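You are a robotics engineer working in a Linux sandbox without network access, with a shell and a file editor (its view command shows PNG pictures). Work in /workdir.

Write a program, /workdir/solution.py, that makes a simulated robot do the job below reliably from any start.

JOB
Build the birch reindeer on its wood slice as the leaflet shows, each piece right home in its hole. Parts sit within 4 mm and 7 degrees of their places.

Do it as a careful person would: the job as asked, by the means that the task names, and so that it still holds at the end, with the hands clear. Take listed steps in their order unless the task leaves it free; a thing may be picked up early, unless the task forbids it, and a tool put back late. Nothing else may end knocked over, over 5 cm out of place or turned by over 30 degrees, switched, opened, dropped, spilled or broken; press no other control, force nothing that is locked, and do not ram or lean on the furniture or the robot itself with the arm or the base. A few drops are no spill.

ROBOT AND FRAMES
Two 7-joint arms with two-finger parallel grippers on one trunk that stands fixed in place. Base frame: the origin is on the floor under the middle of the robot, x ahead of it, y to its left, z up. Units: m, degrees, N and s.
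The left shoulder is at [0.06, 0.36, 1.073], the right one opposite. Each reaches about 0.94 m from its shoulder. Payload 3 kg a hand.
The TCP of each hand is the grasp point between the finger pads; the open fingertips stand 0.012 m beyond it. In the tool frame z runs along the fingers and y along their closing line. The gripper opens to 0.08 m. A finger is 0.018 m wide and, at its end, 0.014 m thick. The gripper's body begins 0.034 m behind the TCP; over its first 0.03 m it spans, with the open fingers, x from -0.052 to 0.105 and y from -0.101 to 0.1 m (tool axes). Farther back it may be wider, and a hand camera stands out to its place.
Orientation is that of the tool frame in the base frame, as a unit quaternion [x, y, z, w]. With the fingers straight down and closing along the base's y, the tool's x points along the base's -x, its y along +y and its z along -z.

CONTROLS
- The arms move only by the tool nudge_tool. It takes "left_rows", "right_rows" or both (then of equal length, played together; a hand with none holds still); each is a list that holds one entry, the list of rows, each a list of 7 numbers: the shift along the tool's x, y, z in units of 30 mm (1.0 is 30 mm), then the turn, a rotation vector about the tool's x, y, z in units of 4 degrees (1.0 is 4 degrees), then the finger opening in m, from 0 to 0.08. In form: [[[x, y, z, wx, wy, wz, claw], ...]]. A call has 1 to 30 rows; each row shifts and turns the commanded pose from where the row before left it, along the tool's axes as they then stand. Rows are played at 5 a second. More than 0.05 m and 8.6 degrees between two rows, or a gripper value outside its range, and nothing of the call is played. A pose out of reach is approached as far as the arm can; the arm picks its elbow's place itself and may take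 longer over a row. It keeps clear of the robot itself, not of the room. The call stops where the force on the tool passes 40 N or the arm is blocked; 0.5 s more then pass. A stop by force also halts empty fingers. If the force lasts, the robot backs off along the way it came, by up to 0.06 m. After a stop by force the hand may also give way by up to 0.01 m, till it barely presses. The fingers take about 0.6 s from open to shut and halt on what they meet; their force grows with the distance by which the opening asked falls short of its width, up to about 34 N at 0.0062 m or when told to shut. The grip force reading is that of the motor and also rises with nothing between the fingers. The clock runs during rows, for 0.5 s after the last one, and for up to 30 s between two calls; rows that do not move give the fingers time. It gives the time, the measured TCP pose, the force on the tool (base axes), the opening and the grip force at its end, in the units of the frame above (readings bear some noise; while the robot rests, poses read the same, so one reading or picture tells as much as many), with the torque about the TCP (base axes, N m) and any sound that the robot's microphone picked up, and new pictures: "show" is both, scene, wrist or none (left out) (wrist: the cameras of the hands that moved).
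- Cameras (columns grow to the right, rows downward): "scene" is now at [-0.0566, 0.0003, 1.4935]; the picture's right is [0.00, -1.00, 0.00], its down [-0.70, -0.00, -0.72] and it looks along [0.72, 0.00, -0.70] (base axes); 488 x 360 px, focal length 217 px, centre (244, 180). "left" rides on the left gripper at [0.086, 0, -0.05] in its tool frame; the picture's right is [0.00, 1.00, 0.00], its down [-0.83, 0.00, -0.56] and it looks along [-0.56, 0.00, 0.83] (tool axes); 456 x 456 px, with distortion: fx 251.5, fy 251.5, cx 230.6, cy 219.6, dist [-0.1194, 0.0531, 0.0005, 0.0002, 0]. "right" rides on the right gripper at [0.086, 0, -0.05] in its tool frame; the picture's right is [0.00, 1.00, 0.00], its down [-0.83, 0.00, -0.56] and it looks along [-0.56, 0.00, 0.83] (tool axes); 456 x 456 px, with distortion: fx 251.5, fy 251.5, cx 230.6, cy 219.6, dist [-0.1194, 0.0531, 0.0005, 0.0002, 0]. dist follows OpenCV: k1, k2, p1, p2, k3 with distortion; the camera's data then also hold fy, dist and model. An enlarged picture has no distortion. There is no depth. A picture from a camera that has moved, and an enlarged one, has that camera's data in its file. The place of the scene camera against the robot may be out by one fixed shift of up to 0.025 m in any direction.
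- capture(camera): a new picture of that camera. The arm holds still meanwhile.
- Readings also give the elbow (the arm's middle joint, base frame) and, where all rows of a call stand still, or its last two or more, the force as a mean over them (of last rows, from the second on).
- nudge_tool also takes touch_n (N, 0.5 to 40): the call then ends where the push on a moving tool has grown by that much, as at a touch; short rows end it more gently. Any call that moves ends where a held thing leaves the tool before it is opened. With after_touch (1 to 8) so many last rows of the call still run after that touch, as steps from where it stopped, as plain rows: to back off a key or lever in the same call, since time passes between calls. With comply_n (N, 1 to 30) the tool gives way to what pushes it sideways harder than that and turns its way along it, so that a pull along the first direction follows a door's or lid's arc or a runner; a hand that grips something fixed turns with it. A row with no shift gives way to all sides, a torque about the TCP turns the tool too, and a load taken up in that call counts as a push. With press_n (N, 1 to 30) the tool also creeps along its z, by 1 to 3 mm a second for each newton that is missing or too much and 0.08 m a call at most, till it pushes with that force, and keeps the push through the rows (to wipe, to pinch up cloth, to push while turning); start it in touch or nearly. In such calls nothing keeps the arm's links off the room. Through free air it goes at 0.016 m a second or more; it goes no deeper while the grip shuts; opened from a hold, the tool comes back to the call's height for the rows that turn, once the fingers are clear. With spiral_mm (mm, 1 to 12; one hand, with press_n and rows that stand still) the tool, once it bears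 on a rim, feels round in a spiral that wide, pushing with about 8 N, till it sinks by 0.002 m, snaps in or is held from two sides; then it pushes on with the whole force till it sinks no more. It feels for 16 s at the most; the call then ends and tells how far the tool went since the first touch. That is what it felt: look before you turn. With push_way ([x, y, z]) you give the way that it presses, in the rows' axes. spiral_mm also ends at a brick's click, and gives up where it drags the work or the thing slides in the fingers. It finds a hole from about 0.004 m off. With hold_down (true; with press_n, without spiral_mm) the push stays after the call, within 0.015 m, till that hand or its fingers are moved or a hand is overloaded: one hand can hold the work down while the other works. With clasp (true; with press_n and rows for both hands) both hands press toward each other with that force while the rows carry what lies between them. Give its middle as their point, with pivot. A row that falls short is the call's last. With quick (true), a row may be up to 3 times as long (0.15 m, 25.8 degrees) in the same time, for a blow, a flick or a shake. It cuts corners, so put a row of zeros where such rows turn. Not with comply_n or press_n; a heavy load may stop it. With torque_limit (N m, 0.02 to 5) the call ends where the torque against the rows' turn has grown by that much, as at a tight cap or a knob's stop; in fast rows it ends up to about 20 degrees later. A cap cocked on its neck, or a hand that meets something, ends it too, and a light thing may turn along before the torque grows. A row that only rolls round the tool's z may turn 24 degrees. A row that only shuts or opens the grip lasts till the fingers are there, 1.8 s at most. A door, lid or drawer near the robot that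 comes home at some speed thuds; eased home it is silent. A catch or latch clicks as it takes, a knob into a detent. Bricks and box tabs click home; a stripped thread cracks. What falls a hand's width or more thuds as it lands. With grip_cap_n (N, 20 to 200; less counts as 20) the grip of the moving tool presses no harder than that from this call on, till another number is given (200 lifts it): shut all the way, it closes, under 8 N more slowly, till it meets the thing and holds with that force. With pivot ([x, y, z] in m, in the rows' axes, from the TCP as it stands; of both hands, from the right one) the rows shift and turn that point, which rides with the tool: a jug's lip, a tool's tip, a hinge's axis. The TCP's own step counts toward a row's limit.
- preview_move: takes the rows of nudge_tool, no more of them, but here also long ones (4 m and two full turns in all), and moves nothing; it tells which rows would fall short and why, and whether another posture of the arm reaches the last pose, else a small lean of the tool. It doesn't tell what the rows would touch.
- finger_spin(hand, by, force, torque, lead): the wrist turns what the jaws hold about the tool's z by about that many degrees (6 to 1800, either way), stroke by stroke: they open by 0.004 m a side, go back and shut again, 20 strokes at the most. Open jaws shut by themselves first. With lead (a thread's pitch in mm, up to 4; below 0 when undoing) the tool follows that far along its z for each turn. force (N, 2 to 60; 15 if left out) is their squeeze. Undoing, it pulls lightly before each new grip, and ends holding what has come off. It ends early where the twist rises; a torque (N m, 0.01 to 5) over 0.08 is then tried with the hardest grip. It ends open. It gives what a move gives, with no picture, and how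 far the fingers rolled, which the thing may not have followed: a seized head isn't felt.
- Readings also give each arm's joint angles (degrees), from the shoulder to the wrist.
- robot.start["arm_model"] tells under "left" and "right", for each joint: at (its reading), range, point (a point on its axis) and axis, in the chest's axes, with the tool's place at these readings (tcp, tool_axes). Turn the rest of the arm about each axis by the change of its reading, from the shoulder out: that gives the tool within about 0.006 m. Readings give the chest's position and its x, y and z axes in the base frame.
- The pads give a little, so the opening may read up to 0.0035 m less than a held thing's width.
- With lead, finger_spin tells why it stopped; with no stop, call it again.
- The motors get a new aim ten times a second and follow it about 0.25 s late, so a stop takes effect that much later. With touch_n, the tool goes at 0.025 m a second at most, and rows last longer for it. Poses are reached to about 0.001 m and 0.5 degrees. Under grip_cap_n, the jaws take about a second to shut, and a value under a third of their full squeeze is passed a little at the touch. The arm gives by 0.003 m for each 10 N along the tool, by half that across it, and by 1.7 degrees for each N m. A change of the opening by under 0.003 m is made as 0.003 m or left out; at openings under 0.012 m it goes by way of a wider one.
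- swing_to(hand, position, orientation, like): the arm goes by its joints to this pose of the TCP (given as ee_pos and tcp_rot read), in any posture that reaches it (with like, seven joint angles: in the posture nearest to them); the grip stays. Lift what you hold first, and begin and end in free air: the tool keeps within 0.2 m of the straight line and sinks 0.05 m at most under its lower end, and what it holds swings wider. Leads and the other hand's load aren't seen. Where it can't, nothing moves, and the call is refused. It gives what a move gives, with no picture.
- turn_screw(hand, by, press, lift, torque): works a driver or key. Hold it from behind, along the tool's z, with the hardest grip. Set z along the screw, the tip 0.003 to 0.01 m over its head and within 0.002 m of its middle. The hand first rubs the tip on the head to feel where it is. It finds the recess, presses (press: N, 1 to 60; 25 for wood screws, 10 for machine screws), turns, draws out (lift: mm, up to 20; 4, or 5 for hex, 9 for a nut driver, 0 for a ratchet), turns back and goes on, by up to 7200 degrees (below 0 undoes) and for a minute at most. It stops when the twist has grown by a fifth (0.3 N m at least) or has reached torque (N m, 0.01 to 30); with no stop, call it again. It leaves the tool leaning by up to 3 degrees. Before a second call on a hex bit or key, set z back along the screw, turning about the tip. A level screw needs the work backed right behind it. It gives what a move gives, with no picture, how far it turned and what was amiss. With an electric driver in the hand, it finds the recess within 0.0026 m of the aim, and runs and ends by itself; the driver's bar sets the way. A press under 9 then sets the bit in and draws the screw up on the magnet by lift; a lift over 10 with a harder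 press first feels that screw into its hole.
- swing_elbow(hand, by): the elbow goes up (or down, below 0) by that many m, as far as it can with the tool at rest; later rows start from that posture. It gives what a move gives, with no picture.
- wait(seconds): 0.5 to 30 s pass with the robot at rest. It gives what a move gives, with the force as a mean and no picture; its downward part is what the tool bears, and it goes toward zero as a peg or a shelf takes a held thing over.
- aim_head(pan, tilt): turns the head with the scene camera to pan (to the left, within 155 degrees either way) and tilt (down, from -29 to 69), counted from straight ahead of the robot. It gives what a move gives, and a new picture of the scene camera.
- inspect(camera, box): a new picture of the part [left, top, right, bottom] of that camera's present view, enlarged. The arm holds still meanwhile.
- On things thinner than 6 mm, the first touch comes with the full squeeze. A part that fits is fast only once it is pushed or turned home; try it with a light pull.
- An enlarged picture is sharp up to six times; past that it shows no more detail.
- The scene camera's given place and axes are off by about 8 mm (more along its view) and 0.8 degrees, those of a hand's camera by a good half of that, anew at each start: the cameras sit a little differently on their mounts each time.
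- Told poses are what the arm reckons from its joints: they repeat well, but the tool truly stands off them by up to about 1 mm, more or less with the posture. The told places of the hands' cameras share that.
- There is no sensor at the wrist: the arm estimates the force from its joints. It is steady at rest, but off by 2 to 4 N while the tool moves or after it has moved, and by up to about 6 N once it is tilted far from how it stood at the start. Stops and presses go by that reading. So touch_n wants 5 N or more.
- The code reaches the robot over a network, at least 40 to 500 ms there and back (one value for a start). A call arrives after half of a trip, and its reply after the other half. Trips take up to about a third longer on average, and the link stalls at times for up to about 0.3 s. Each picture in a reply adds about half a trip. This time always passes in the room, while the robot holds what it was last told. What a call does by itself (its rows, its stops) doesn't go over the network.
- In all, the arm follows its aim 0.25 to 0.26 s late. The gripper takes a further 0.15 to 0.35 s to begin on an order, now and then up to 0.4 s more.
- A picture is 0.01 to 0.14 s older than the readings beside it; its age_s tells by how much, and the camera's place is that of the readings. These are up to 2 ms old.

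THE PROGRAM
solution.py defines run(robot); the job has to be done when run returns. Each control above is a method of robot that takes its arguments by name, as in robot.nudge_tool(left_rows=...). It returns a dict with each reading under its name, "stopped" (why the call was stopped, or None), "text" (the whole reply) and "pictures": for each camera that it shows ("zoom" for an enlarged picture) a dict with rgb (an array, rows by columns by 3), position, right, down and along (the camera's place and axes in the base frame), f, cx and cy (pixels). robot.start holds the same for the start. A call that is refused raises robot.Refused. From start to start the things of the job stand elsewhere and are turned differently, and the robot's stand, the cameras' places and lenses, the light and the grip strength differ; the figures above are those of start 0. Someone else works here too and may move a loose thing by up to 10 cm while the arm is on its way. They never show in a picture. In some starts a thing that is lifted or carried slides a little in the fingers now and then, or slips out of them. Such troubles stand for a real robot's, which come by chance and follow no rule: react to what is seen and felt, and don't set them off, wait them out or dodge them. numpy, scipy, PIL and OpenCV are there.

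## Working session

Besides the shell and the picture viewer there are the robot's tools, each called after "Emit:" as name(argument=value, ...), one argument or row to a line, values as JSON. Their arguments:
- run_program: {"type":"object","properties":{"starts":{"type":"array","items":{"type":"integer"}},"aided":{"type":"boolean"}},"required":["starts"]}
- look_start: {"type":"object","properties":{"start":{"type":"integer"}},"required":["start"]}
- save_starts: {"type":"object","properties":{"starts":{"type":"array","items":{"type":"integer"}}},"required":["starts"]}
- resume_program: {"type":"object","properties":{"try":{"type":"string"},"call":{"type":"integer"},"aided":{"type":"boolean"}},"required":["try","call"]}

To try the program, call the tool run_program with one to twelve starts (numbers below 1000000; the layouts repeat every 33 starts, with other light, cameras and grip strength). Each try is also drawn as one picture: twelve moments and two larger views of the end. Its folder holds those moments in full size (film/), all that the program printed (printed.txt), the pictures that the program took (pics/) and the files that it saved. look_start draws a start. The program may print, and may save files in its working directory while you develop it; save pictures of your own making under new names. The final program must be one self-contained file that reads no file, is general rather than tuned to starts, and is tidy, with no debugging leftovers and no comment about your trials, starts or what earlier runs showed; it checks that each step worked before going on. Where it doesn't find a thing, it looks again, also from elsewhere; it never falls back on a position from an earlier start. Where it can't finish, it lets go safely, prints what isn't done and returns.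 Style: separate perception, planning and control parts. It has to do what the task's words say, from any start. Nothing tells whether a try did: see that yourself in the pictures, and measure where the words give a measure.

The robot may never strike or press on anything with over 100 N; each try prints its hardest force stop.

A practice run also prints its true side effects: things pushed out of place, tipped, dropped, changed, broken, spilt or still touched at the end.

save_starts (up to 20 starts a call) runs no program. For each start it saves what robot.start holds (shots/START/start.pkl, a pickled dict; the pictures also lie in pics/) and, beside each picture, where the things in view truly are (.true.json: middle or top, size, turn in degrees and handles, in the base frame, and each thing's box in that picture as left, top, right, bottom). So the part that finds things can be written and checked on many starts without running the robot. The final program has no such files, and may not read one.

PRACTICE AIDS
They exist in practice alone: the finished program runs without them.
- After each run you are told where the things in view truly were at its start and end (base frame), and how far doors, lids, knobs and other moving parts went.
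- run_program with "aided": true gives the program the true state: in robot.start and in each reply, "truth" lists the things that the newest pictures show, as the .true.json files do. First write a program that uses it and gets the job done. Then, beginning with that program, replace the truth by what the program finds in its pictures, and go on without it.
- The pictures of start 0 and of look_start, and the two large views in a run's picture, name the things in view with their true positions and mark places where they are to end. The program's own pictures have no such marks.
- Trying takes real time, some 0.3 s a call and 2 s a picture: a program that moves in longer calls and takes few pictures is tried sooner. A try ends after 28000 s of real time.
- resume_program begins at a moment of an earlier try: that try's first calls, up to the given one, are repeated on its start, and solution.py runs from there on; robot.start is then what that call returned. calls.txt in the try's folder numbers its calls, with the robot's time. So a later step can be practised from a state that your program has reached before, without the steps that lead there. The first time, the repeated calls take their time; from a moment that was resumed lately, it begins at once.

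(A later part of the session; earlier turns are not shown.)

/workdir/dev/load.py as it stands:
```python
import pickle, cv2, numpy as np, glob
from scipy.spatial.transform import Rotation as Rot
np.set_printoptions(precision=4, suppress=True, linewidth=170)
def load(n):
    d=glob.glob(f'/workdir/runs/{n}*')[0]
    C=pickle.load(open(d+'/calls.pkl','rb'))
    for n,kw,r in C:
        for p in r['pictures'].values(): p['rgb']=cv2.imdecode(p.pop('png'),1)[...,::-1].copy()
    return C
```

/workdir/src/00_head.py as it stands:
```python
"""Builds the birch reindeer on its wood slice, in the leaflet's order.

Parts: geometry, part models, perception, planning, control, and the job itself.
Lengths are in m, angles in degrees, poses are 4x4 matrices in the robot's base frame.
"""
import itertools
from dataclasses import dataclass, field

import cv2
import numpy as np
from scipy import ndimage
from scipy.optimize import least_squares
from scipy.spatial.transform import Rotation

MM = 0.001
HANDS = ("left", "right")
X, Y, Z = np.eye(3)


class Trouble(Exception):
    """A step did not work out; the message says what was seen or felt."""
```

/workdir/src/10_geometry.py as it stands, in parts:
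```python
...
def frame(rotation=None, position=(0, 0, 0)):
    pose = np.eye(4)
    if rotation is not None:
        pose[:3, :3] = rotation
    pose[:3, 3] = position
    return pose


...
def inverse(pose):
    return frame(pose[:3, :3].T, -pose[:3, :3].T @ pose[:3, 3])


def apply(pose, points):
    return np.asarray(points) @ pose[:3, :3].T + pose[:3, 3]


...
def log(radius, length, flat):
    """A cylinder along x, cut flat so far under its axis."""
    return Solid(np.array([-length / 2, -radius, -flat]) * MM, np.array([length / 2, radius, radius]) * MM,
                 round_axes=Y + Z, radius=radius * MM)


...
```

Emit:
run_program(
  starts=[37,38,42,46,49,60,61,62,53,59],
  aided=true,
)

```text
start 37: the program ran to its end; ended at 32 s after 18 calls; force stops 0; side effects: none; picture: runs/015_start37/film.png
truly, at the start (base frame, m): small birch slice middle [0.757, 0.118, 0.752], turned -90.0 degrees; thin birch leg middle [0.818, 0.491, 0.788], turned -103.0 degrees; thin birch leg middle [0.876, 0.478, 0.788], turned -103.0 degrees; thin birch leg middle [0.806, 0.437, 0.788], turned -103.0 degrees; thin birch leg middle [0.864, 0.424, 0.788], turned -103.0 degrees; reindeer body middle [0.621, -0.021, 0.761], turned -89.0 degrees; thick birch neck middle [0.669, 0.272, 0.77], turned 143.0 degrees; red collar ring middle [0.606, 0.317, 0.747], turned 20.0 degrees; reindeer head middle [0.825, 0.243, 0.757], turned 23.0 degrees; brown antler middle [0.792, -0.158, 0.781], turned -23.0 degrees; brown antler middle [0.81, -0.116, 0.781], turned -23.0 degrees; red nose middle [0.703, -0.064, 0.758], turned -159.0 degrees; white pompom tail middle [0.728, 0.302, 0.76], turned 83.0 degrees; antler block middle [0.804, -0.084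, 0.75], turned -23.0 degrees
truly, at the end (base frame, m): small birch slice middle [0.757, 0.118, 0.752], turned -90.0 degrees; thin birch leg middle [0.818, 0.491, 0.788], turned -103.0 degrees; thin birch leg middle [0.876, 0.478, 0.788], turned -103.0 degrees; thin birch leg middle [0.806, 0.437, 0.788], turned -103.0 degrees; thin birch leg middle [0.864, 0.424, 0.788], turned -103.0 degrees; reindeer body middle [0.621, -0.021, 0.761], turned -89.0 degrees; thick birch neck middle [0.669, 0.272, 0.77], turned 143.0 degrees; red collar ring middle [0.606, 0.317, 0.747], turned 20.0 degrees; reindeer head middle [0.825, 0.243, 0.757], turned 23.0 degrees; brown antler middle [0.792, -0.158, 0.781], turned -23.0 degrees; brown antler middle [0.81, -0.116, 0.781], turned -23.0 degrees; red nose middle [0.703, -0.064, 0.758], turned -159.0 degrees; white pompom tail middle [0.728, 0.302, 0.76], turned 83.0 degrees; antler block middle [0.804, -0.084, 0.75], turned -23.0 degrees; reindeer leaflet middle [1.028, 0.09, 0.873], turned -87.0 degrees
y 0.018 m and 0.0 degrees)
left joints allow a turn about the tool's z of: [240.0, -120.0]
right joints allow a turn about the tool's z of: [90.0, -240.0]
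chest position: [-0.0, -0.0001, 1.0728]
chest axes: [[1.0, 0.0002, 0.0], [-0.0002, 1.0, 0.0001], [0.0, -0.0001, 1.0]]
head pan, tilt: [7.9, 43.6]

start 38: the program ran to its end; ended at 21 s after 18 calls; force stops 0; side effects: none; picture: runs/015_start38/film.png
truly, at the start (base frame, m): small birch slice middle [0.775, 0.067, 0.752], turned 48.0 degrees; thin birch leg middle [0.671, 0.349, 0.788], turned -92.0 degrees; thin birch leg middle [0.731, 0.347, 0.788], turned -92.0 degrees; thin birch leg middle [0.669, 0.294, 0.788], turned -92.0 degrees; thin birch leg middle [0.729, 0.292, 0.788], turned -92.0 degrees; reindeer body middle [0.639, -0.149, 0.761], turned -109.0 degrees; thick birch neck middle [0.616, 0.264, 0.77], turned -156.0 degrees; red collar ring middle [0.622, 0.117, 0.747], turned -41.0 degrees; reindeer head middle [0.805, 0.269, 0.757], turned 89.0 degrees; brown antler middle [0.753, -0.227, 0.781], turned -4.0 degrees; brown antler middle [0.757, -0.182, 0.781], turned -4.0 degrees; red nose middle [0.867, -0.159, 0.758], turned -129.0 degrees; white pompom tail middle [0.634, 0.063, 0.76], turned 91.0 degrees; antler block middle [0.741, -0.154, 0.75], turned -4.0 degrees; boxwood pick middle [0.668, 0.46, 0.773], turned -90.0 degrees; leg block middle [0.699, 0.293, 0.75], turned -92.0 degrees
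truly, at the end (base frame, m): small birch slice middle [0.775, 0.067, 0.752], turned 48.0 degrees; thin birch leg middle [0.671, 0.349, 0.788], turned -92.0 degrees; thin birch leg middle [0.731, 0.347, 0.788], turned -92.0 degrees; thin birch leg middle [0.669, 0.294, 0.788], turned -92.0 degrees; thin birch leg middle [0.729, 0.292, 0.788], turned -92.0 degrees; reindeer body middle [0.639, -0.149, 0.761], turned -109.0 degrees; thick birch neck middle [0.616, 0.264, 0.77], turned -156.0 degrees; red collar ring middle [0.622, 0.117, 0.747], turned -41.0 degrees; reindeer head middle [0.805, 0.269, 0.757], turned 89.0 degrees; brown antler middle [0.753, -0.227, 0.781], turned -4.0 degrees; brown antler middle [0.757, -0.182, 0.781], turned -4.0 degrees; red nose middle [0.867, -0.159, 0.758], turned -129.0 degrees; white pompom tail middle [0.634, 0.063, 0.76], turned 91.0 degrees; antler block middle [0.741, -0.154, 0.75], turned -4.0 degrees; reindeer leaflet middle [1.038, -0.005, 0.873], turned -92.0 degrees; leg block middle [0.699, 0.293, 0.75], turned -92.0 degrees
; short by 0.018 m and 0.0 degrees)
left joints allow a turn about the tool's z of: [210.0, -130.0]
right joints allow a turn about the tool's z of: [90.0, -240.0]
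chest position: [-0.0, 0.0002, 1.073]
chest axes: [[1.0, 0.0001, 0.0], [-0.0001, 1.0, 0.0], [0.0, 0.0, 1.0]]
head pan, tilt: [9.6, 49.3]

start 42: the program ran to its end; ended at 23 s after 18 calls; force stops 0; side effects: none; picture: runs/015_start42/film.png
truly, at the start (base frame, m): small birch slice middle [0.835, 0.167, 0.752], turned 176.0 degrees; thin birch leg middle [0.708, 0.472, 0.788], turned -124.0 degrees; thin birch leg middle [0.758, 0.439, 0.788], turned -124.0 degrees; thin birch leg middle [0.677, 0.427, 0.788], turned -124.0 degrees; thin birch leg middle [0.727, 0.393, 0.788], turned -124.0 degrees; reindeer body middle [0.656, -0.092, 0.761], turned -97.0 degrees; thick birch neck middle [0.625, 0.148, 0.77], turned 47.0 degrees; red collar ring middle [0.664, 0.234, 0.747], turned -148.0 degrees; reindeer head middle [0.689, 0.1, 0.757], turned -109.0 degrees; brown antler middle [0.753, -0.164, 0.781], turned -10.0 degrees; brown antler middle [0.761, -0.119, 0.781], turned -10.0 degrees; red nose middle [0.815, 0.049, 0.758], turned -136.0 degrees; white pompom tail middle [0.651, 0.287, 0.76], turned 173.0 degrees; antler block middle [0.749, -0.09, 0.75], turned -10.0 degrees; leg block middle [0.702, 0.41, 0.75], turned -124.0 degrees; boxwood pick middle [0.668, 0.56, 0.773], turned -90.0 degrees
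truly, at the end (base frame, m): small birch slice middle [0.835, 0.167, 0.752], turned 176.0 degrees; thin birch leg middle [0.708, 0.472, 0.788], turned -124.0 degrees; thin birch leg middle [0.758, 0.439, 0.788], turned -124.0 degrees; thin birch leg middle [0.677, 0.427, 0.788], turned -124.0 degrees; thin birch leg middle [0.727, 0.393, 0.788], turned -124.0 degrees; reindeer body middle [0.656, -0.092, 0.761], turned -97.0 degrees; thick birch neck middle [0.625, 0.148, 0.77], turned 47.0 degrees; red collar ring middle [0.664, 0.234, 0.747], turned -148.0 degrees; reindeer head middle [0.689, 0.1, 0.757], turned -109.0 degrees; brown antler middle [0.753, -0.164, 0.781], turned -10.0 degrees; brown antler middle [0.761, -0.119, 0.781], turned -10.0 degrees; red nose middle [0.815, 0.049, 0.758], turned -136.0 degrees; white pompom tail middle [0.651, 0.287, 0.76], turned 173.0 degrees; antler block middle [0.749, -0.09, 0.75], turned -10.0 degrees; reindeer leaflet middle [1.04, 0.109, 0.873], turned -91.0 degrees
hort by 0.02 m and 0.0 degrees)
left joints allow a turn about the tool's z of: [210.0, -130.0]
right joints allow a turn about the tool's z of: [90.0, -240.0]
chest position: [-0.0002, 0.0001, 1.0731]
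chest axes: [[1.0, 0.0003, 0.0], [-0.0003, 1.0, 0.0], [0.0, 0.0, 1.0]]
head pan, tilt: [7.6, 42.8]

start 46: the program ran to its end; ended at 27 s after 18 calls; force stops 0; side effects: none; picture: runs/015_start46/film.png
truly, at the start (base frame, m): small birch slice middle [0.789, 0.086, 0.752], turned -82.0 degrees; thin birch leg middle [0.74, 0.423, 0.788], turned -75.0 degrees; thin birch leg middle [0.798, 0.439, 0.788], turned -75.0 degrees; thin birch leg middle [0.755, 0.37, 0.788], turned -75.0 degrees; thin birch leg middle [0.813, 0.386, 0.788], turned -75.0 degrees; reindeer body middle [0.62, -0.163, 0.761], turned -85.0 degrees; thick birch neck middle [0.662, 0.356, 0.77], turned 41.0 degrees; red collar ring middle [0.787, 0.229, 0.747], turned -159.0 degrees; reindeer head middle [0.644, 0.05, 0.757], turned 116.0 degrees; brown antler middle [0.754, -0.185, 0.781], turned -12.0 degrees; brown antler middle [0.763, -0.141, 0.781], turned -12.0 degrees; red nose middle [0.661, 0.135, 0.758], turned 106.0 degrees; white pompom tail middle [0.827, -0.211, 0.76], turned -108.0 degrees; boxwood pick middle [0.668, 0.51, 0.773], turned -90.0 degrees; antler block middle [0.752, -0.111, 0.75], turned -12.0 degrees; boxwood pick middle [0.746, 0.51, 0.773], turned -90.0 degrees
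truly, at the end (base frame, m): small birch slice middle [0.789, 0.086, 0.752], turned -82.0 degrees; thin birch leg middle [0.74, 0.423, 0.788], turned -75.0 degrees; thin birch leg middle [0.798, 0.439, 0.788], turned -75.0 degrees; thin birch leg middle [0.755, 0.37, 0.788], turned -75.0 degrees; thin birch leg middle [0.813, 0.386, 0.788], turned -75.0 degrees; reindeer body middle [0.62, -0.163, 0.761], turned -85.0 degrees; thick birch neck middle [0.662, 0.356, 0.77], turned 41.0 degrees; red collar ring middle [0.787, 0.229, 0.747], turned -159.0 degrees; reindeer head middle [0.644, 0.05, 0.757], turned 116.0 degrees; brown antler middle [0.754, -0.185, 0.781], turned -12.0 degrees; brown antler middle [0.763, -0.141, 0.781], turned -12.0 degrees; red nose middle [0.661, 0.135, 0.758], turned 106.0 degrees; white pompom tail middle [0.827, -0.211, 0.76], turned -108.0 degrees; antler block middle [0.752, -0.111, 0.75], turned -12.0 degrees; reindeer leaflet middle [1.009, 0.02, 0.873], turned -91.0 degrees; leg block middle [0.784, 0.378, 0.75], turned -75.0 degrees
d; short by 0.02 m and 0.0 degrees)
left joints allow a turn about the tool's z of: [210.0, -130.0]
right joints allow a turn about the tool's z of: [90.0, -240.0]
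chest position: [-0.0, 0.0001, 1.073]
chest axes: [[1.0, 0.0, 0.0], [0.0, 1.0, -0.0001], [0.0, 0.0001, 1.0]]
head pan, tilt: [0.8, 43.8]

start 49: the program ran to its end; ended at 21 s after 18 calls; force stops 0; side effects: none; picture: runs/015_start49/film.png
truly, at the start (base frame, m): small birch slice middle [0.806, 0.137, 0.752], turned 83.0 degrees; thin birch leg middle [0.638, 0.469, 0.788], turned -88.0 degrees; thin birch leg middle [0.698, 0.47, 0.788], turned -88.0 degrees; thin birch leg middle [0.64, 0.414, 0.788], turned -88.0 degrees; thin birch leg middle [0.7, 0.415, 0.788], turned -88.0 degrees; reindeer body middle [0.852, -0.081, 0.761], turned 104.0 degrees; thick birch neck middle [0.691, 0.07, 0.77], turned 123.0 degrees; red collar ring middle [0.643, 0.029, 0.747], turned -68.0 degrees; reindeer head middle [0.822, 0.303, 0.757], turned 61.0 degrees; brown antler middle [0.772, -0.126, 0.781], turned 7.0 degrees; brown antler middle [0.767, -0.081, 0.781], turned 7.0 degrees; red nose middle [0.704, 0.257, 0.758], turned 130.0 degrees; white pompom tail middle [0.676, 0.134, 0.76], turned 164.0 degrees; antler block middle [0.746, -0.057, 0.75], turned 7.0 degrees; leg block middle [0.67, 0.415, 0.75], turned -88.0 degrees; boxwood pick middle [0.668, 0.56, 0.773], turned -90.0 degrees
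truly, at the end (base frame, m): small birch slice middle [0.806, 0.137, 0.752], turned 83.0 degrees; thin birch leg middle [0.638, 0.469, 0.788], turned -88.0 degrees; thin birch leg middle [0.698, 0.47, 0.788], turned -88.0 degrees; thin birch leg middle [0.64, 0.414, 0.788], turned -88.0 degrees; thin birch leg middle [0.7, 0.415, 0.788], turned -88.0 degrees; reindeer body middle [0.852, -0.081, 0.761], turned 104.0 degrees; thick birch neck middle [0.691, 0.07, 0.77], turned 123.0 degrees; red collar ring middle [0.643, 0.029, 0.747], turned -68.0 degrees; reindeer head middle [0.822, 0.303, 0.757], turned 61.0 degrees; brown antler middle [0.772, -0.126, 0.781], turned 7.0 degrees; brown antler middle [0.767, -0.081, 0.781], turned 7.0 degrees; red nose middle [0.704, 0.257, 0.758], turned 130.0 degrees; white pompom tail middle [0.676, 0.134, 0.76], turned 164.0 degrees; antler block middle [0.746, -0.057, 0.75], turned 7.0 degrees; reindeer leaflet middle [1.022, 0.078, 0.873], turned -92.0 degrees
017 m and 0.0 degrees)
left joints allow a turn about the tool's z of: [210.0, -130.0]
right joints allow a turn about the tool's z of: [90.0, -240.0]
chest position: [-0.0001, -0.0002, 1.0732]
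chest axes: [[1.0, 0.0001, -0.0001], [-0.0001, 1.0, 0.0], [0.0001, 0.0, 1.0]]
head pan, tilt: [14.0, 43.3]

start 60: the program ran to its end; ended at 24 s after 18 calls; force stops 0; side effects: none; picture: runs/015_start60/film.png
truly, at the start (base frame, m): small birch slice middle [0.814, 0.001, 0.752], turned -90.0 degrees; thin birch leg middle [0.697, 0.315, 0.788], turned -59.0 degrees; thin birch leg middle [0.749, 0.346, 0.788], turned -59.0 degrees; thin birch leg middle [0.725, 0.268, 0.788], turned -59.0 degrees; thin birch leg middle [0.777, 0.299, 0.788], turned -59.0 degrees; reindeer body middle [0.676, -0.27, 0.761], turned 79.0 degrees; thick birch neck middle [0.773, 0.14, 0.77], turned -123.0 degrees; red collar ring middle [0.679, 0.092, 0.747], turned -17.0 degrees; reindeer head middle [0.679, -0.117, 0.757], turned -34.0 degrees; brown antler middle [0.792, -0.296, 0.781], turned -3.0 degrees; brown antler middle [0.795, -0.251, 0.781], turned -3.0 degrees; red nose middle [0.701, -0.048, 0.758], turned -88.0 degrees; white pompom tail middle [0.859, -0.257, 0.76], turned 154.0 degrees; leg block middle [0.751, 0.283, 0.75], turned -59.0 degrees; boxwood pick middle [0.718, 0.41, 0.773], turned -90.0 degrees; boxwood pick middle [0.796, 0.41, 0.773], turned -90.0 degrees
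truly, at the end (base frame, m): small birch slice middle [0.814, 0.001, 0.752], turned -90.0 degrees; thin birch leg middle [0.697, 0.315, 0.788], turned -59.0 degrees; thin birch leg middle [0.749, 0.346, 0.788], turned -59.0 degrees; thin birch leg middle [0.725, 0.268, 0.788], turned -59.0 degrees; thin birch leg middle [0.777, 0.299, 0.788], turned -59.0 degrees; reindeer body middle [0.676, -0.27, 0.761], turned 79.0 degrees; thick birch neck middle [0.773, 0.14, 0.77], turned -123.0 degrees; red collar ring middle [0.679, 0.092, 0.747], turned -17.0 degrees; reindeer head middle [0.679, -0.117, 0.757], turned -34.0 degrees; brown antler middle [0.792, -0.296, 0.781], turned -3.0 degrees; brown antler middle [0.795, -0.251, 0.781], turned -3.0 degrees; red nose middle [0.701, -0.048, 0.758], turned -88.0 degrees; white pompom tail middle [0.859, -0.257, 0.76], turned 154.0 degrees; antler block middle [0.779, -0.223, 0.75], turned -3.0 degrees; reindeer leaflet middle [1.049, 0.059, 0.873], turned -83.0 degrees; leg block middle [0.751, 0.283, 0.75], turned -59.0 degrees
ort by 0.018 m and 0.0 degrees)
left joints allow a turn about the tool's z of: [210.0, -130.0]
right joints allow a turn about the tool's z of: [90.0, -240.0]
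chest position: [-0.0001, 0.0001, 1.0729]
chest axes: [[1.0, 0.0002, 0.0], [-0.0002, 1.0, 0.0], [0.0, 0.0, 1.0]]
head pan, tilt: [2.7, 43.1]

start 61: the program ran to its end; ended at 22 s after 18 calls; force stops 0; side effects: none; picture: runs/015_start61/film.png
truly, at the start (base frame, m): small birch slice middle [0.782, 0.066, 0.752], turned 88.0 degrees; thin birch leg middle [0.795, 0.348, 0.788], turned -92.0 degrees; thin birch leg middle [0.855, 0.346, 0.788], turned -92.0 degrees; thin birch leg middle [0.793, 0.293, 0.788], turned -92.0 degrees; thin birch leg middle [0.853, 0.291, 0.788], turned -92.0 degrees; reindeer body middle [0.661, -0.256, 0.761], turned -86.0 degrees; thick birch neck middle [0.748, 0.208, 0.77], turned -179.0 degrees; red collar ring middle [0.685, 0.225, 0.747], turned 43.0 degrees; reindeer head middle [0.645, 0.01, 0.757], turned -51.0 degrees; brown antler middle [0.875, -0.308, 0.781], turned 1.0 degrees; brown antler middle [0.874, -0.263, 0.781], turned 1.0 degrees; red nose middle [0.676, -0.131, 0.758], turned 22.0 degrees; white pompom tail middle [0.795, -0.274, 0.76], turned -116.0 degrees; boxwood pick middle [0.668, 0.41, 0.773], turned -90.0 degrees; boxwood pick middle [0.746, 0.41, 0.773], turned -90.0 degrees; brass candle cup middle [0.647, 0.485, 0.756], turned -90.0 degrees
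truly, at the end (base frame, m): small birch slice middle [0.782, 0.066, 0.752], turned 88.0 degrees; thin birch leg middle [0.795, 0.348, 0.788], turned -92.0 degrees; thin birch leg middle [0.855, 0.346, 0.788], turned -92.0 degrees; thin birch leg middle [0.793, 0.293, 0.788], turned -92.0 degrees; thin birch leg middle [0.853, 0.291, 0.788], turned -92.0 degrees; reindeer body middle [0.661, -0.256, 0.761], turned -86.0 degrees; thick birch neck middle [0.748, 0.208, 0.77], turned -179.0 degrees; red collar ring middle [0.685, 0.225, 0.747], turned 43.0 degrees; reindeer head middle [0.645, 0.01, 0.757], turned -51.0 degrees; brown antler middle [0.875, -0.308, 0.781], turned 1.0 degrees; brown antler middle [0.874, -0.263, 0.781], turned 1.0 degrees; red nose middle [0.676, -0.131, 0.758], turned 22.0 degrees; white pompom tail middle [0.795, -0.274, 0.76], turned -116.0 degrees; antler block middle [0.856, -0.236, 0.75], turned 1.0 degrees; reindeer leaflet middle [1.022, 0.063, 0.873], turned -90.0 degrees; leg block middle [0.823, 0.292, 0.75], turned -92.0 degrees
y 0.02 m and 0.0 degrees)
left joints allow a turn about the tool's z of: [210.0, -130.0]
right joints allow a turn about the tool's z of: [90.0, -240.0]
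chest position: [0.0002, 0.0001, 1.0729]
chest axes: [[1.0, 0.0001, 0.0001], [-0.0001, 1.0, 0.0], [-0.0001, 0.0, 1.0]]
head pan, tilt: [2.2, 44.4]

start 62: the program ran to its end; ended at 22 s after 18 calls; force stops 0; side effects: none; picture: runs/015_start62/film.png
truly, at the start (base frame, m): small birch slice middle [0.804, 0.123, 0.752], turned -164.0 degrees; thin birch leg middle [0.67, 0.405, 0.788], turned -108.0 degrees; thin birch leg middle [0.727, 0.386, 0.788], turned -108.0 degrees; thin birch leg middle [0.653, 0.352, 0.788], turned -108.0 degrees; thin birch leg middle [0.71, 0.334, 0.788], turned -108.0 degrees; reindeer body middle [0.653, -0.142, 0.761], turned -107.0 degrees; thick birch neck middle [0.635, 0.205, 0.77], turned 77.0 degrees; red collar ring middle [0.801, 0.322, 0.747], turned 90.0 degrees; reindeer head middle [0.635, 0.116, 0.757], turned 153.0 degrees; brown antler middle [0.758, -0.192, 0.781], turned 0.0 degrees; brown antler middle [0.758, -0.147, 0.781], turned 0.0 degrees; red nose middle [0.903, -0.127, 0.758], turned 103.0 degrees; white pompom tail middle [0.831, -0.037, 0.76], turned -113.0 degrees; leg block middle [0.682, 0.343, 0.75], turned -108.0 degrees; boxwood pick middle [0.668, 0.51, 0.773], turned -90.0 degrees; antler block middle [0.74, -0.12, 0.75], turned 0.0 degrees
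truly, at the end (base frame, m): small birch slice middle [0.804, 0.123, 0.752], turned -164.0 degrees; thin birch leg middle [0.67, 0.405, 0.788], turned -108.0 degrees; thin birch leg middle [0.727, 0.386, 0.788], turned -108.0 degrees; thin birch leg middle [0.653, 0.352, 0.788], turned -108.0 degrees; thin birch leg middle [0.71, 0.334, 0.788], turned -108.0 degrees; reindeer body middle [0.653, -0.142, 0.761], turned -107.0 degrees; thick birch neck middle [0.635, 0.205, 0.77], turned 77.0 degrees; red collar ring middle [0.801, 0.322, 0.747], turned 90.0 degrees; reindeer head middle [0.635, 0.116, 0.757], turned 153.0 degrees; brown antler middle [0.758, -0.192, 0.781], turned 0.0 degrees; brown antler middle [0.758, -0.147, 0.781], turned 0.0 degrees; red nose middle [0.903, -0.127, 0.758], turned 103.0 degrees; white pompom tail middle [0.831, -0.037, 0.76], turned -113.0 degrees; antler block middle [0.74, -0.12, 0.75], turned 0.0 degrees; reindeer leaflet middle [1.039, 0.001, 0.873], turned -92.0 degrees; leg block middle [0.682, 0.343, 0.75], turned -108.0 degrees
 0.018 m and 0.0 degrees)
left joints allow a turn about the tool's z of: [210.0, -130.0]
right joints allow a turn about the tool's z of: [90.0, -240.0]
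chest position: [0.0002, 0.0001, 1.0731]
chest axes: [[1.0, 0.0001, -0.0002], [-0.0001, 1.0, 0.0], [0.0002, 0.0, 1.0]]
head pan, tilt: [8.9, 43.5]

start 53: the program ran to its end; ended at 28 s after 18 calls; force stops 0; side effects: none; picture: runs/015_start53/film.png
truly, at the start (base frame, m): small birch slice middle [0.682, 0.023, 0.752], turned -93.0 degrees; thin birch leg middle [0.759, 0.395, 0.788], turned -106.0 degrees; thin birch leg middle [0.817, 0.378, 0.788], turned -106.0 degrees; thin birch leg middle [0.744, 0.342, 0.788], turned -106.0 degrees; thin birch leg middle [0.802, 0.325, 0.788], turned -106.0 degrees; reindeer body middle [0.599, -0.196, 0.761], turned -75.0 degrees; thick birch neck middle [0.706, 0.204, 0.77], turned -16.0 degrees; red collar ring middle [0.738, 0.155, 0.747], turned 172.0 degrees; reindeer head middle [0.655, 0.171, 0.757], turned 83.0 degrees; brown antler middle [0.736, -0.239, 0.781], turned -8.0 degrees; brown antler middle [0.742, -0.194, 0.781], turned -8.0 degrees; red nose middle [0.823, -0.155, 0.758], turned 19.0 degrees; white pompom tail middle [0.807, 0.073, 0.76], turned 9.0 degrees; boxwood pick middle [0.618, 0.46, 0.773], turned -90.0 degrees; boxwood pick middle [0.696, 0.46, 0.773], turned -90.0 degrees; leg block middle [0.773, 0.334, 0.75], turned -106.0 degrees
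truly, at the end (base frame, m): small birch slice middle [0.682, 0.023, 0.752], turned -93.0 degrees; thin birch leg middle [0.759, 0.395, 0.788], turned -106.0 degrees; thin birch leg middle [0.817, 0.378, 0.788], turned -106.0 degrees; thin birch leg middle [0.744, 0.342, 0.788], turned -106.0 degrees; thin birch leg middle [0.802, 0.325, 0.788], turned -106.0 degrees; reindeer body middle [0.599, -0.196, 0.761], turned -75.0 degrees; thick birch neck middle [0.706, 0.204, 0.77], turned -16.0 degrees; red collar ring middle [0.738, 0.155, 0.747], turned 172.0 degrees; reindeer head middle [0.655, 0.171, 0.757], turned 83.0 degrees; brown antler middle [0.736, -0.239, 0.781], turned -8.0 degrees; brown antler middle [0.742, -0.194, 0.781], turned -8.0 degrees; red nose middle [0.823, -0.155, 0.758], turned 19.0 degrees; white pompom tail middle [0.807, 0.073, 0.76], turned 9.0 degrees; reindeer leaflet middle [0.959, -0.005, 0.873], turned -91.0 degrees; antler block middle [0.729, -0.165, 0.75], turned -8.0 degrees; leg block middle [0.773, 0.334, 0.75], turned -106.0 degrees
d; short by 0.019 m and 0.0 degrees)
left joints allow a turn about the tool's z of: [210.0, -130.0]
right joints allow a turn about the tool's z of: [90.0, -240.0]
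chest position: [0.0001, 0.0, 1.073]
chest axes: [[1.0, 0.0002, 0.0], [-0.0002, 1.0, 0.0], [0.0, 0.0, 1.0]]
head pan, tilt: [4.9, 46.1]

start 59: the program ran to its end; ended at 23 s after 18 calls; force stops 0; side effects: none; picture: runs/015_start59/film.png
truly, at the start (base frame, m): small birch slice middle [0.744, -0.087, 0.752], turned -89.0 degrees; thin birch leg middle [0.586, 0.176, 0.788], turned -96.0 degrees; thin birch leg middle [0.646, 0.169, 0.788], turned -96.0 degrees; thin birch leg middle [0.58, 0.121, 0.788], turned -96.0 degrees; thin birch leg middle [0.64, 0.115, 0.788], turned -96.0 degrees; reindeer body middle [0.572, -0.231, 0.761], turned -96.0 degrees; thick birch neck middle [0.582, 0.264, 0.77], turned 172.0 degrees; red collar ring middle [0.729, 0.121, 0.747], turned 88.0 degrees; reindeer head middle [0.606, -0.087, 0.757], turned 88.0 degrees; brown antler middle [0.689, -0.352, 0.781], turned 1.0 degrees; brown antler middle [0.688, -0.307, 0.781], turned 1.0 degrees; red nose middle [0.868, -0.283, 0.758], turned -142.0 degrees; white pompom tail middle [0.796, 0.04, 0.76], turned -171.0 degrees; antler block middle [0.67, -0.28, 0.75], turned 1.0 degrees; leg block middle [0.61, 0.118, 0.75], turned -96.0 degrees; boxwood pick middle [0.618, 0.36, 0.773], turned -90.0 degrees
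truly, at the end (base frame, m): small birch slice middle [0.744, -0.087, 0.752], turned -89.0 degrees; thin birch leg middle [0.586, 0.176, 0.788], turned -96.0 degrees; thin birch leg middle [0.646, 0.169, 0.788], turned -96.0 degrees; thin birch leg middle [0.58, 0.121, 0.788], turned -96.0 degrees; thin birch leg middle [0.64, 0.115, 0.788], turned -96.0 degrees; reindeer body middle [0.572, -0.231, 0.761], turned -96.0 degrees; thick birch neck middle [0.582, 0.264, 0.77], turned 172.0 degrees; red collar ring middle [0.729, 0.121, 0.747], turned 88.0 degrees; reindeer head middle [0.606, -0.087, 0.757], turned 88.0 degrees; brown antler middle [0.689, -0.352, 0.781], turned 1.0 degrees; brown antler middle [0.688, -0.307, 0.781], turned 1.0 degrees; red nose middle [0.868, -0.283, 0.758], turned -142.0 degrees; white pompom tail middle [0.796, 0.04, 0.76], turned -171.0 degrees; antler block middle [0.67, -0.28, 0.75], turned 1.0 degrees; leg block middle [0.61, 0.118, 0.75], turned -96.0 degrees; reindeer leaflet middle [0.993, -0.023, 0.873], turned -90.0 degrees
 0.02 m and 0.0 degrees)
left joints allow a turn about the tool's z of: [210.0, -130.0]
right joints allow a turn about the tool's z of: [90.0, -240.0]
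chest position: [0.0001, 0.0002, 1.0733]
chest axes: [[1.0, 0.0002, 0.0001], [-0.0002, 1.0, 0.0], [-0.0001, 0.0, 1.0]]
head pan, tilt: [-9.2, 35.1]
```

```bash
cd /workdir && cat > dev/col.py <<'E'
import sys; sys.path.insert(0,'dev')
from meas_antler import *
import glob,os
def survey_data(name):
    C=load(name); V=[]; tr={}
    for n,kw,r in C:
        if 'left_ee_pos' in r: last=r
        for t in r.get('truth') or []: tr[(t['name'],tuple(np.round(t['centre'],2)))]=t
        if n=='inspect':
            h=kw['camera']; V.append((r['pictures']['zoom'],frame(Rot.from_quat(last[h+'_tcp_rot']).as_matrix(),last[h+'_ee_pos']),h))
    return V,list(tr.values())
RUNS=sorted(os.path.basename(d) for d in glob.glob('runs/01[45]_*'))
if __name__=='__main__':
  tiles=[]
  for name in RUNS:
    V,tr=survey_data(name)
    row=[]
    for k in (4,7):
        im=V[k][0]['rgb']; f=cv2.GaussianBlur(im.astype('f4'),(0,0),0.8)+4
        L=np.log(f); a=L[...,0]-L[...,2]; b=L[...,1]-0.5*(L[...,0]+L[...,2])
        row.append(cv2.resize(im,(260,260),interpolation=cv2.INTER_AREA))
    tiles.append(row[0])
    out=[]
    for nm,off in (('small birch slice',(0.0,0.03,0.012)),('reindeer body',(0,0,0.012)),('thick birch neck',(0,0,0)),('white pompom tail',(0,0,0.01)),('red nose',(0,0,0.008)),('antler block',(0,0,0.01)),('table',0)):
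        S=[]
        for p,T,h in V:
            f=cv2.GaussianBlur(p['rgb'].astype('f4'),(0,0),1.0)+4
            L=np.log(f); ab=np.stack([L[...,0]-L[...,2],L[...,1]-0.5*(L[...,0]+L[...,2]),L.mean(-1)],-1)
            tab=np.median(ab[ab[...,0]<np.percentile(ab[...,0],50)],0)
            if nm=='table': S.append(tab); continue
            t=[t for t in tr if t['name']==nm]
            if not t: continue
            Q=apply(inverse(T@M),np.array(t[0]['centre'])+off); u,v=(Q[:2]/Q[2]*p['f']+[p['cx'],p['cy']]).astype(int)
            if 20<u<436 and 20<v<380:
                w=ab[v-8:v+9,u-8:u+9].reshape(-1,3); w=w[w[:,0]>np.percentile(w[:,0],70)]
                S.append(np.median(w,0)-[0,0,tab[2]])
        S=np.array(S); out.append(f"{nm.split()[-1]} {S[:,0].min():.2f}..{S[:,0].max():.2f} {np.median(S[:,1]):.2f} L{np.median(S[:,2]):.1f}" if len(S) else '')
    print(name[4:],' | '.join(out))
  cv2.imwrite('pics/m1.png',np.vstack([np.hstack(tiles[:6]),np.hstack(tiles[6:12])])[...,::-1])
E
python dev/col.py
```

```text
start33 slice 0.21..0.22 0.06 L0.6 | body 0.02..0.04 0.04 L0.4 | neck 0.16..0.20 0.07 L0.4 | tail -0.08..-0.07 0.03 L0.7 | nose 0.97..1.02 -0.70 L-0.6 | block 0.43..0.53 0.04 L-0.0 | table -0.55..-0.50 0.02 L4.6
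start34 slice 0.31..0.38 0.08 L0.6 | body 0.16..0.16 0.03 L0.2 | neck 0.23..0.32 0.07 L0.2 | tail 0.05..0.05 0.02 L0.6 | nose 1.02..1.18 -0.68 L-0.4 | block 0.53..0.64 0.05 L-0.5 | table -0.38..-0.35 0.03 L4.8
start37 slice 0.38..0.44 0.08 L0.4 | body 0.16..0.23 0.03 L0.4 | neck 0.19..0.37 0.07 L0.3 | tail 0.05..0.05 0.02 L0.6 | nose 0.83..1.10 -0.58 L-0.4 | block 0.57..0.72 0.03 L0.1 | table -0.39..-0.34 0.02 L4.5
start38 slice 0.29..0.44 0.08 L0.7 | body 0.21..0.31 0.03 L0.4 | neck 0.23..0.36 0.06 L0.3 | tail 0.06..0.15 0.02 L0.7 | nose 1.21..1.36 -0.72 L-0.4 | block 0.65..0.76 0.04 L-0.1 | table -0.37..-0.27 0.02 L4.6
start42 slice 0.30..0.33 0.11 L0.6 | body 0.08..0.11 0.06 L0.4 | neck 0.13..0.28 0.09 L0.4 | tail -0.01..0.01 0.05 L0.6 | nose 0.94..1.04 -0.61 L-0.3 | block 0.48..0.60 0.06 L0.0 | table -0.47..-0.44 0.05 L4.4
start46 slice 0.20..0.29 0.08 L0.6 | body 0.02..0.13 0.04 L0.3 | neck -0.03..0.20 0.06 L0.2 | tail -0.02..-0.02 0.02 L0.6 | nose 0.81..1.08 -0.61 L-0.5 | block 0.47..0.60 0.03 L0.0 | table -0.54..-0.42 0.03 L4.7
start49 slice 0.20..0.36 0.06 L0.0 | body 0.01..0.09 0.03 L0.5 | neck 0.01..0.28 0.05 L0.3 | tail -0.12..-0.01 0.01 L0.6 | nose 0.83..1.02 -0.65 L-0.6 | block 0.38..0.58 0.03 L-0.0 | table -0.55..-0.46 0.02 L4.4
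start53 slice 0.41..0.45 0.09 L0.5 | body 0.23..0.28 0.04 L0.3 | neck 0.20..0.40 0.07 L0.1 | tail 0.09..0.12 0.03 L0.8 | nose 0.97..1.15 -0.55 L-0.4 | block 0.67..0.72 0.06 L-0.2 | table -0.34..-0.29 0.03 L4.5
start59 slice 0.41..0.51 0.06 L0.2 | body 0.23..0.27 0.02 L0.4 | neck 0.13..0.36 0.04 L0.0 | tail 0.05..0.11 0.01 L0.8 | nose 1.09..1.10 -0.65 L-0.4 | block 0.62..0.71 0.02 L-0.0 | table -0.38..-0.31 0.01 L4.5
start60 slice 0.29..0.34 0.06 L0.6 | body 0.13..0.15 0.02 L0.2 | neck 0.04..0.27 0.05 L0.4 | tail 0.02..0.02 0.00 L0.7 | nose 0.85..1.08 -0.62 L-0.5 | block 0.51..0.62 0.02 L0.0 | table -0.48..-0.41 0.01 L4.4
start61 slice 0.32..0.37 0.06 L0.6 | body 0.17..0.21 0.02 L0.3 | neck 0.17..0.31 0.05 L0.4 | tail 0.04..0.07 0.01 L0.6 | nose 0.84..0.98 -0.57 L-0.5 | block 0.59..0.64 0.02 L0.2 | table -0.43..-0.37 0.01 L4.4
start62 slice 0.33..0.33 0.07 L0.6 | body 0.15..0.18 0.03 L0.3 | neck 0.09..0.34 0.04 L0.1 | tail 0.01..0.03 0.01 L0.7 | nose 1.00..1.12 -0.62 L-0.4 | block 0.54..0.61 0.02 L-0.0 | table -0.42..-0.40 0.02 L4.5
```

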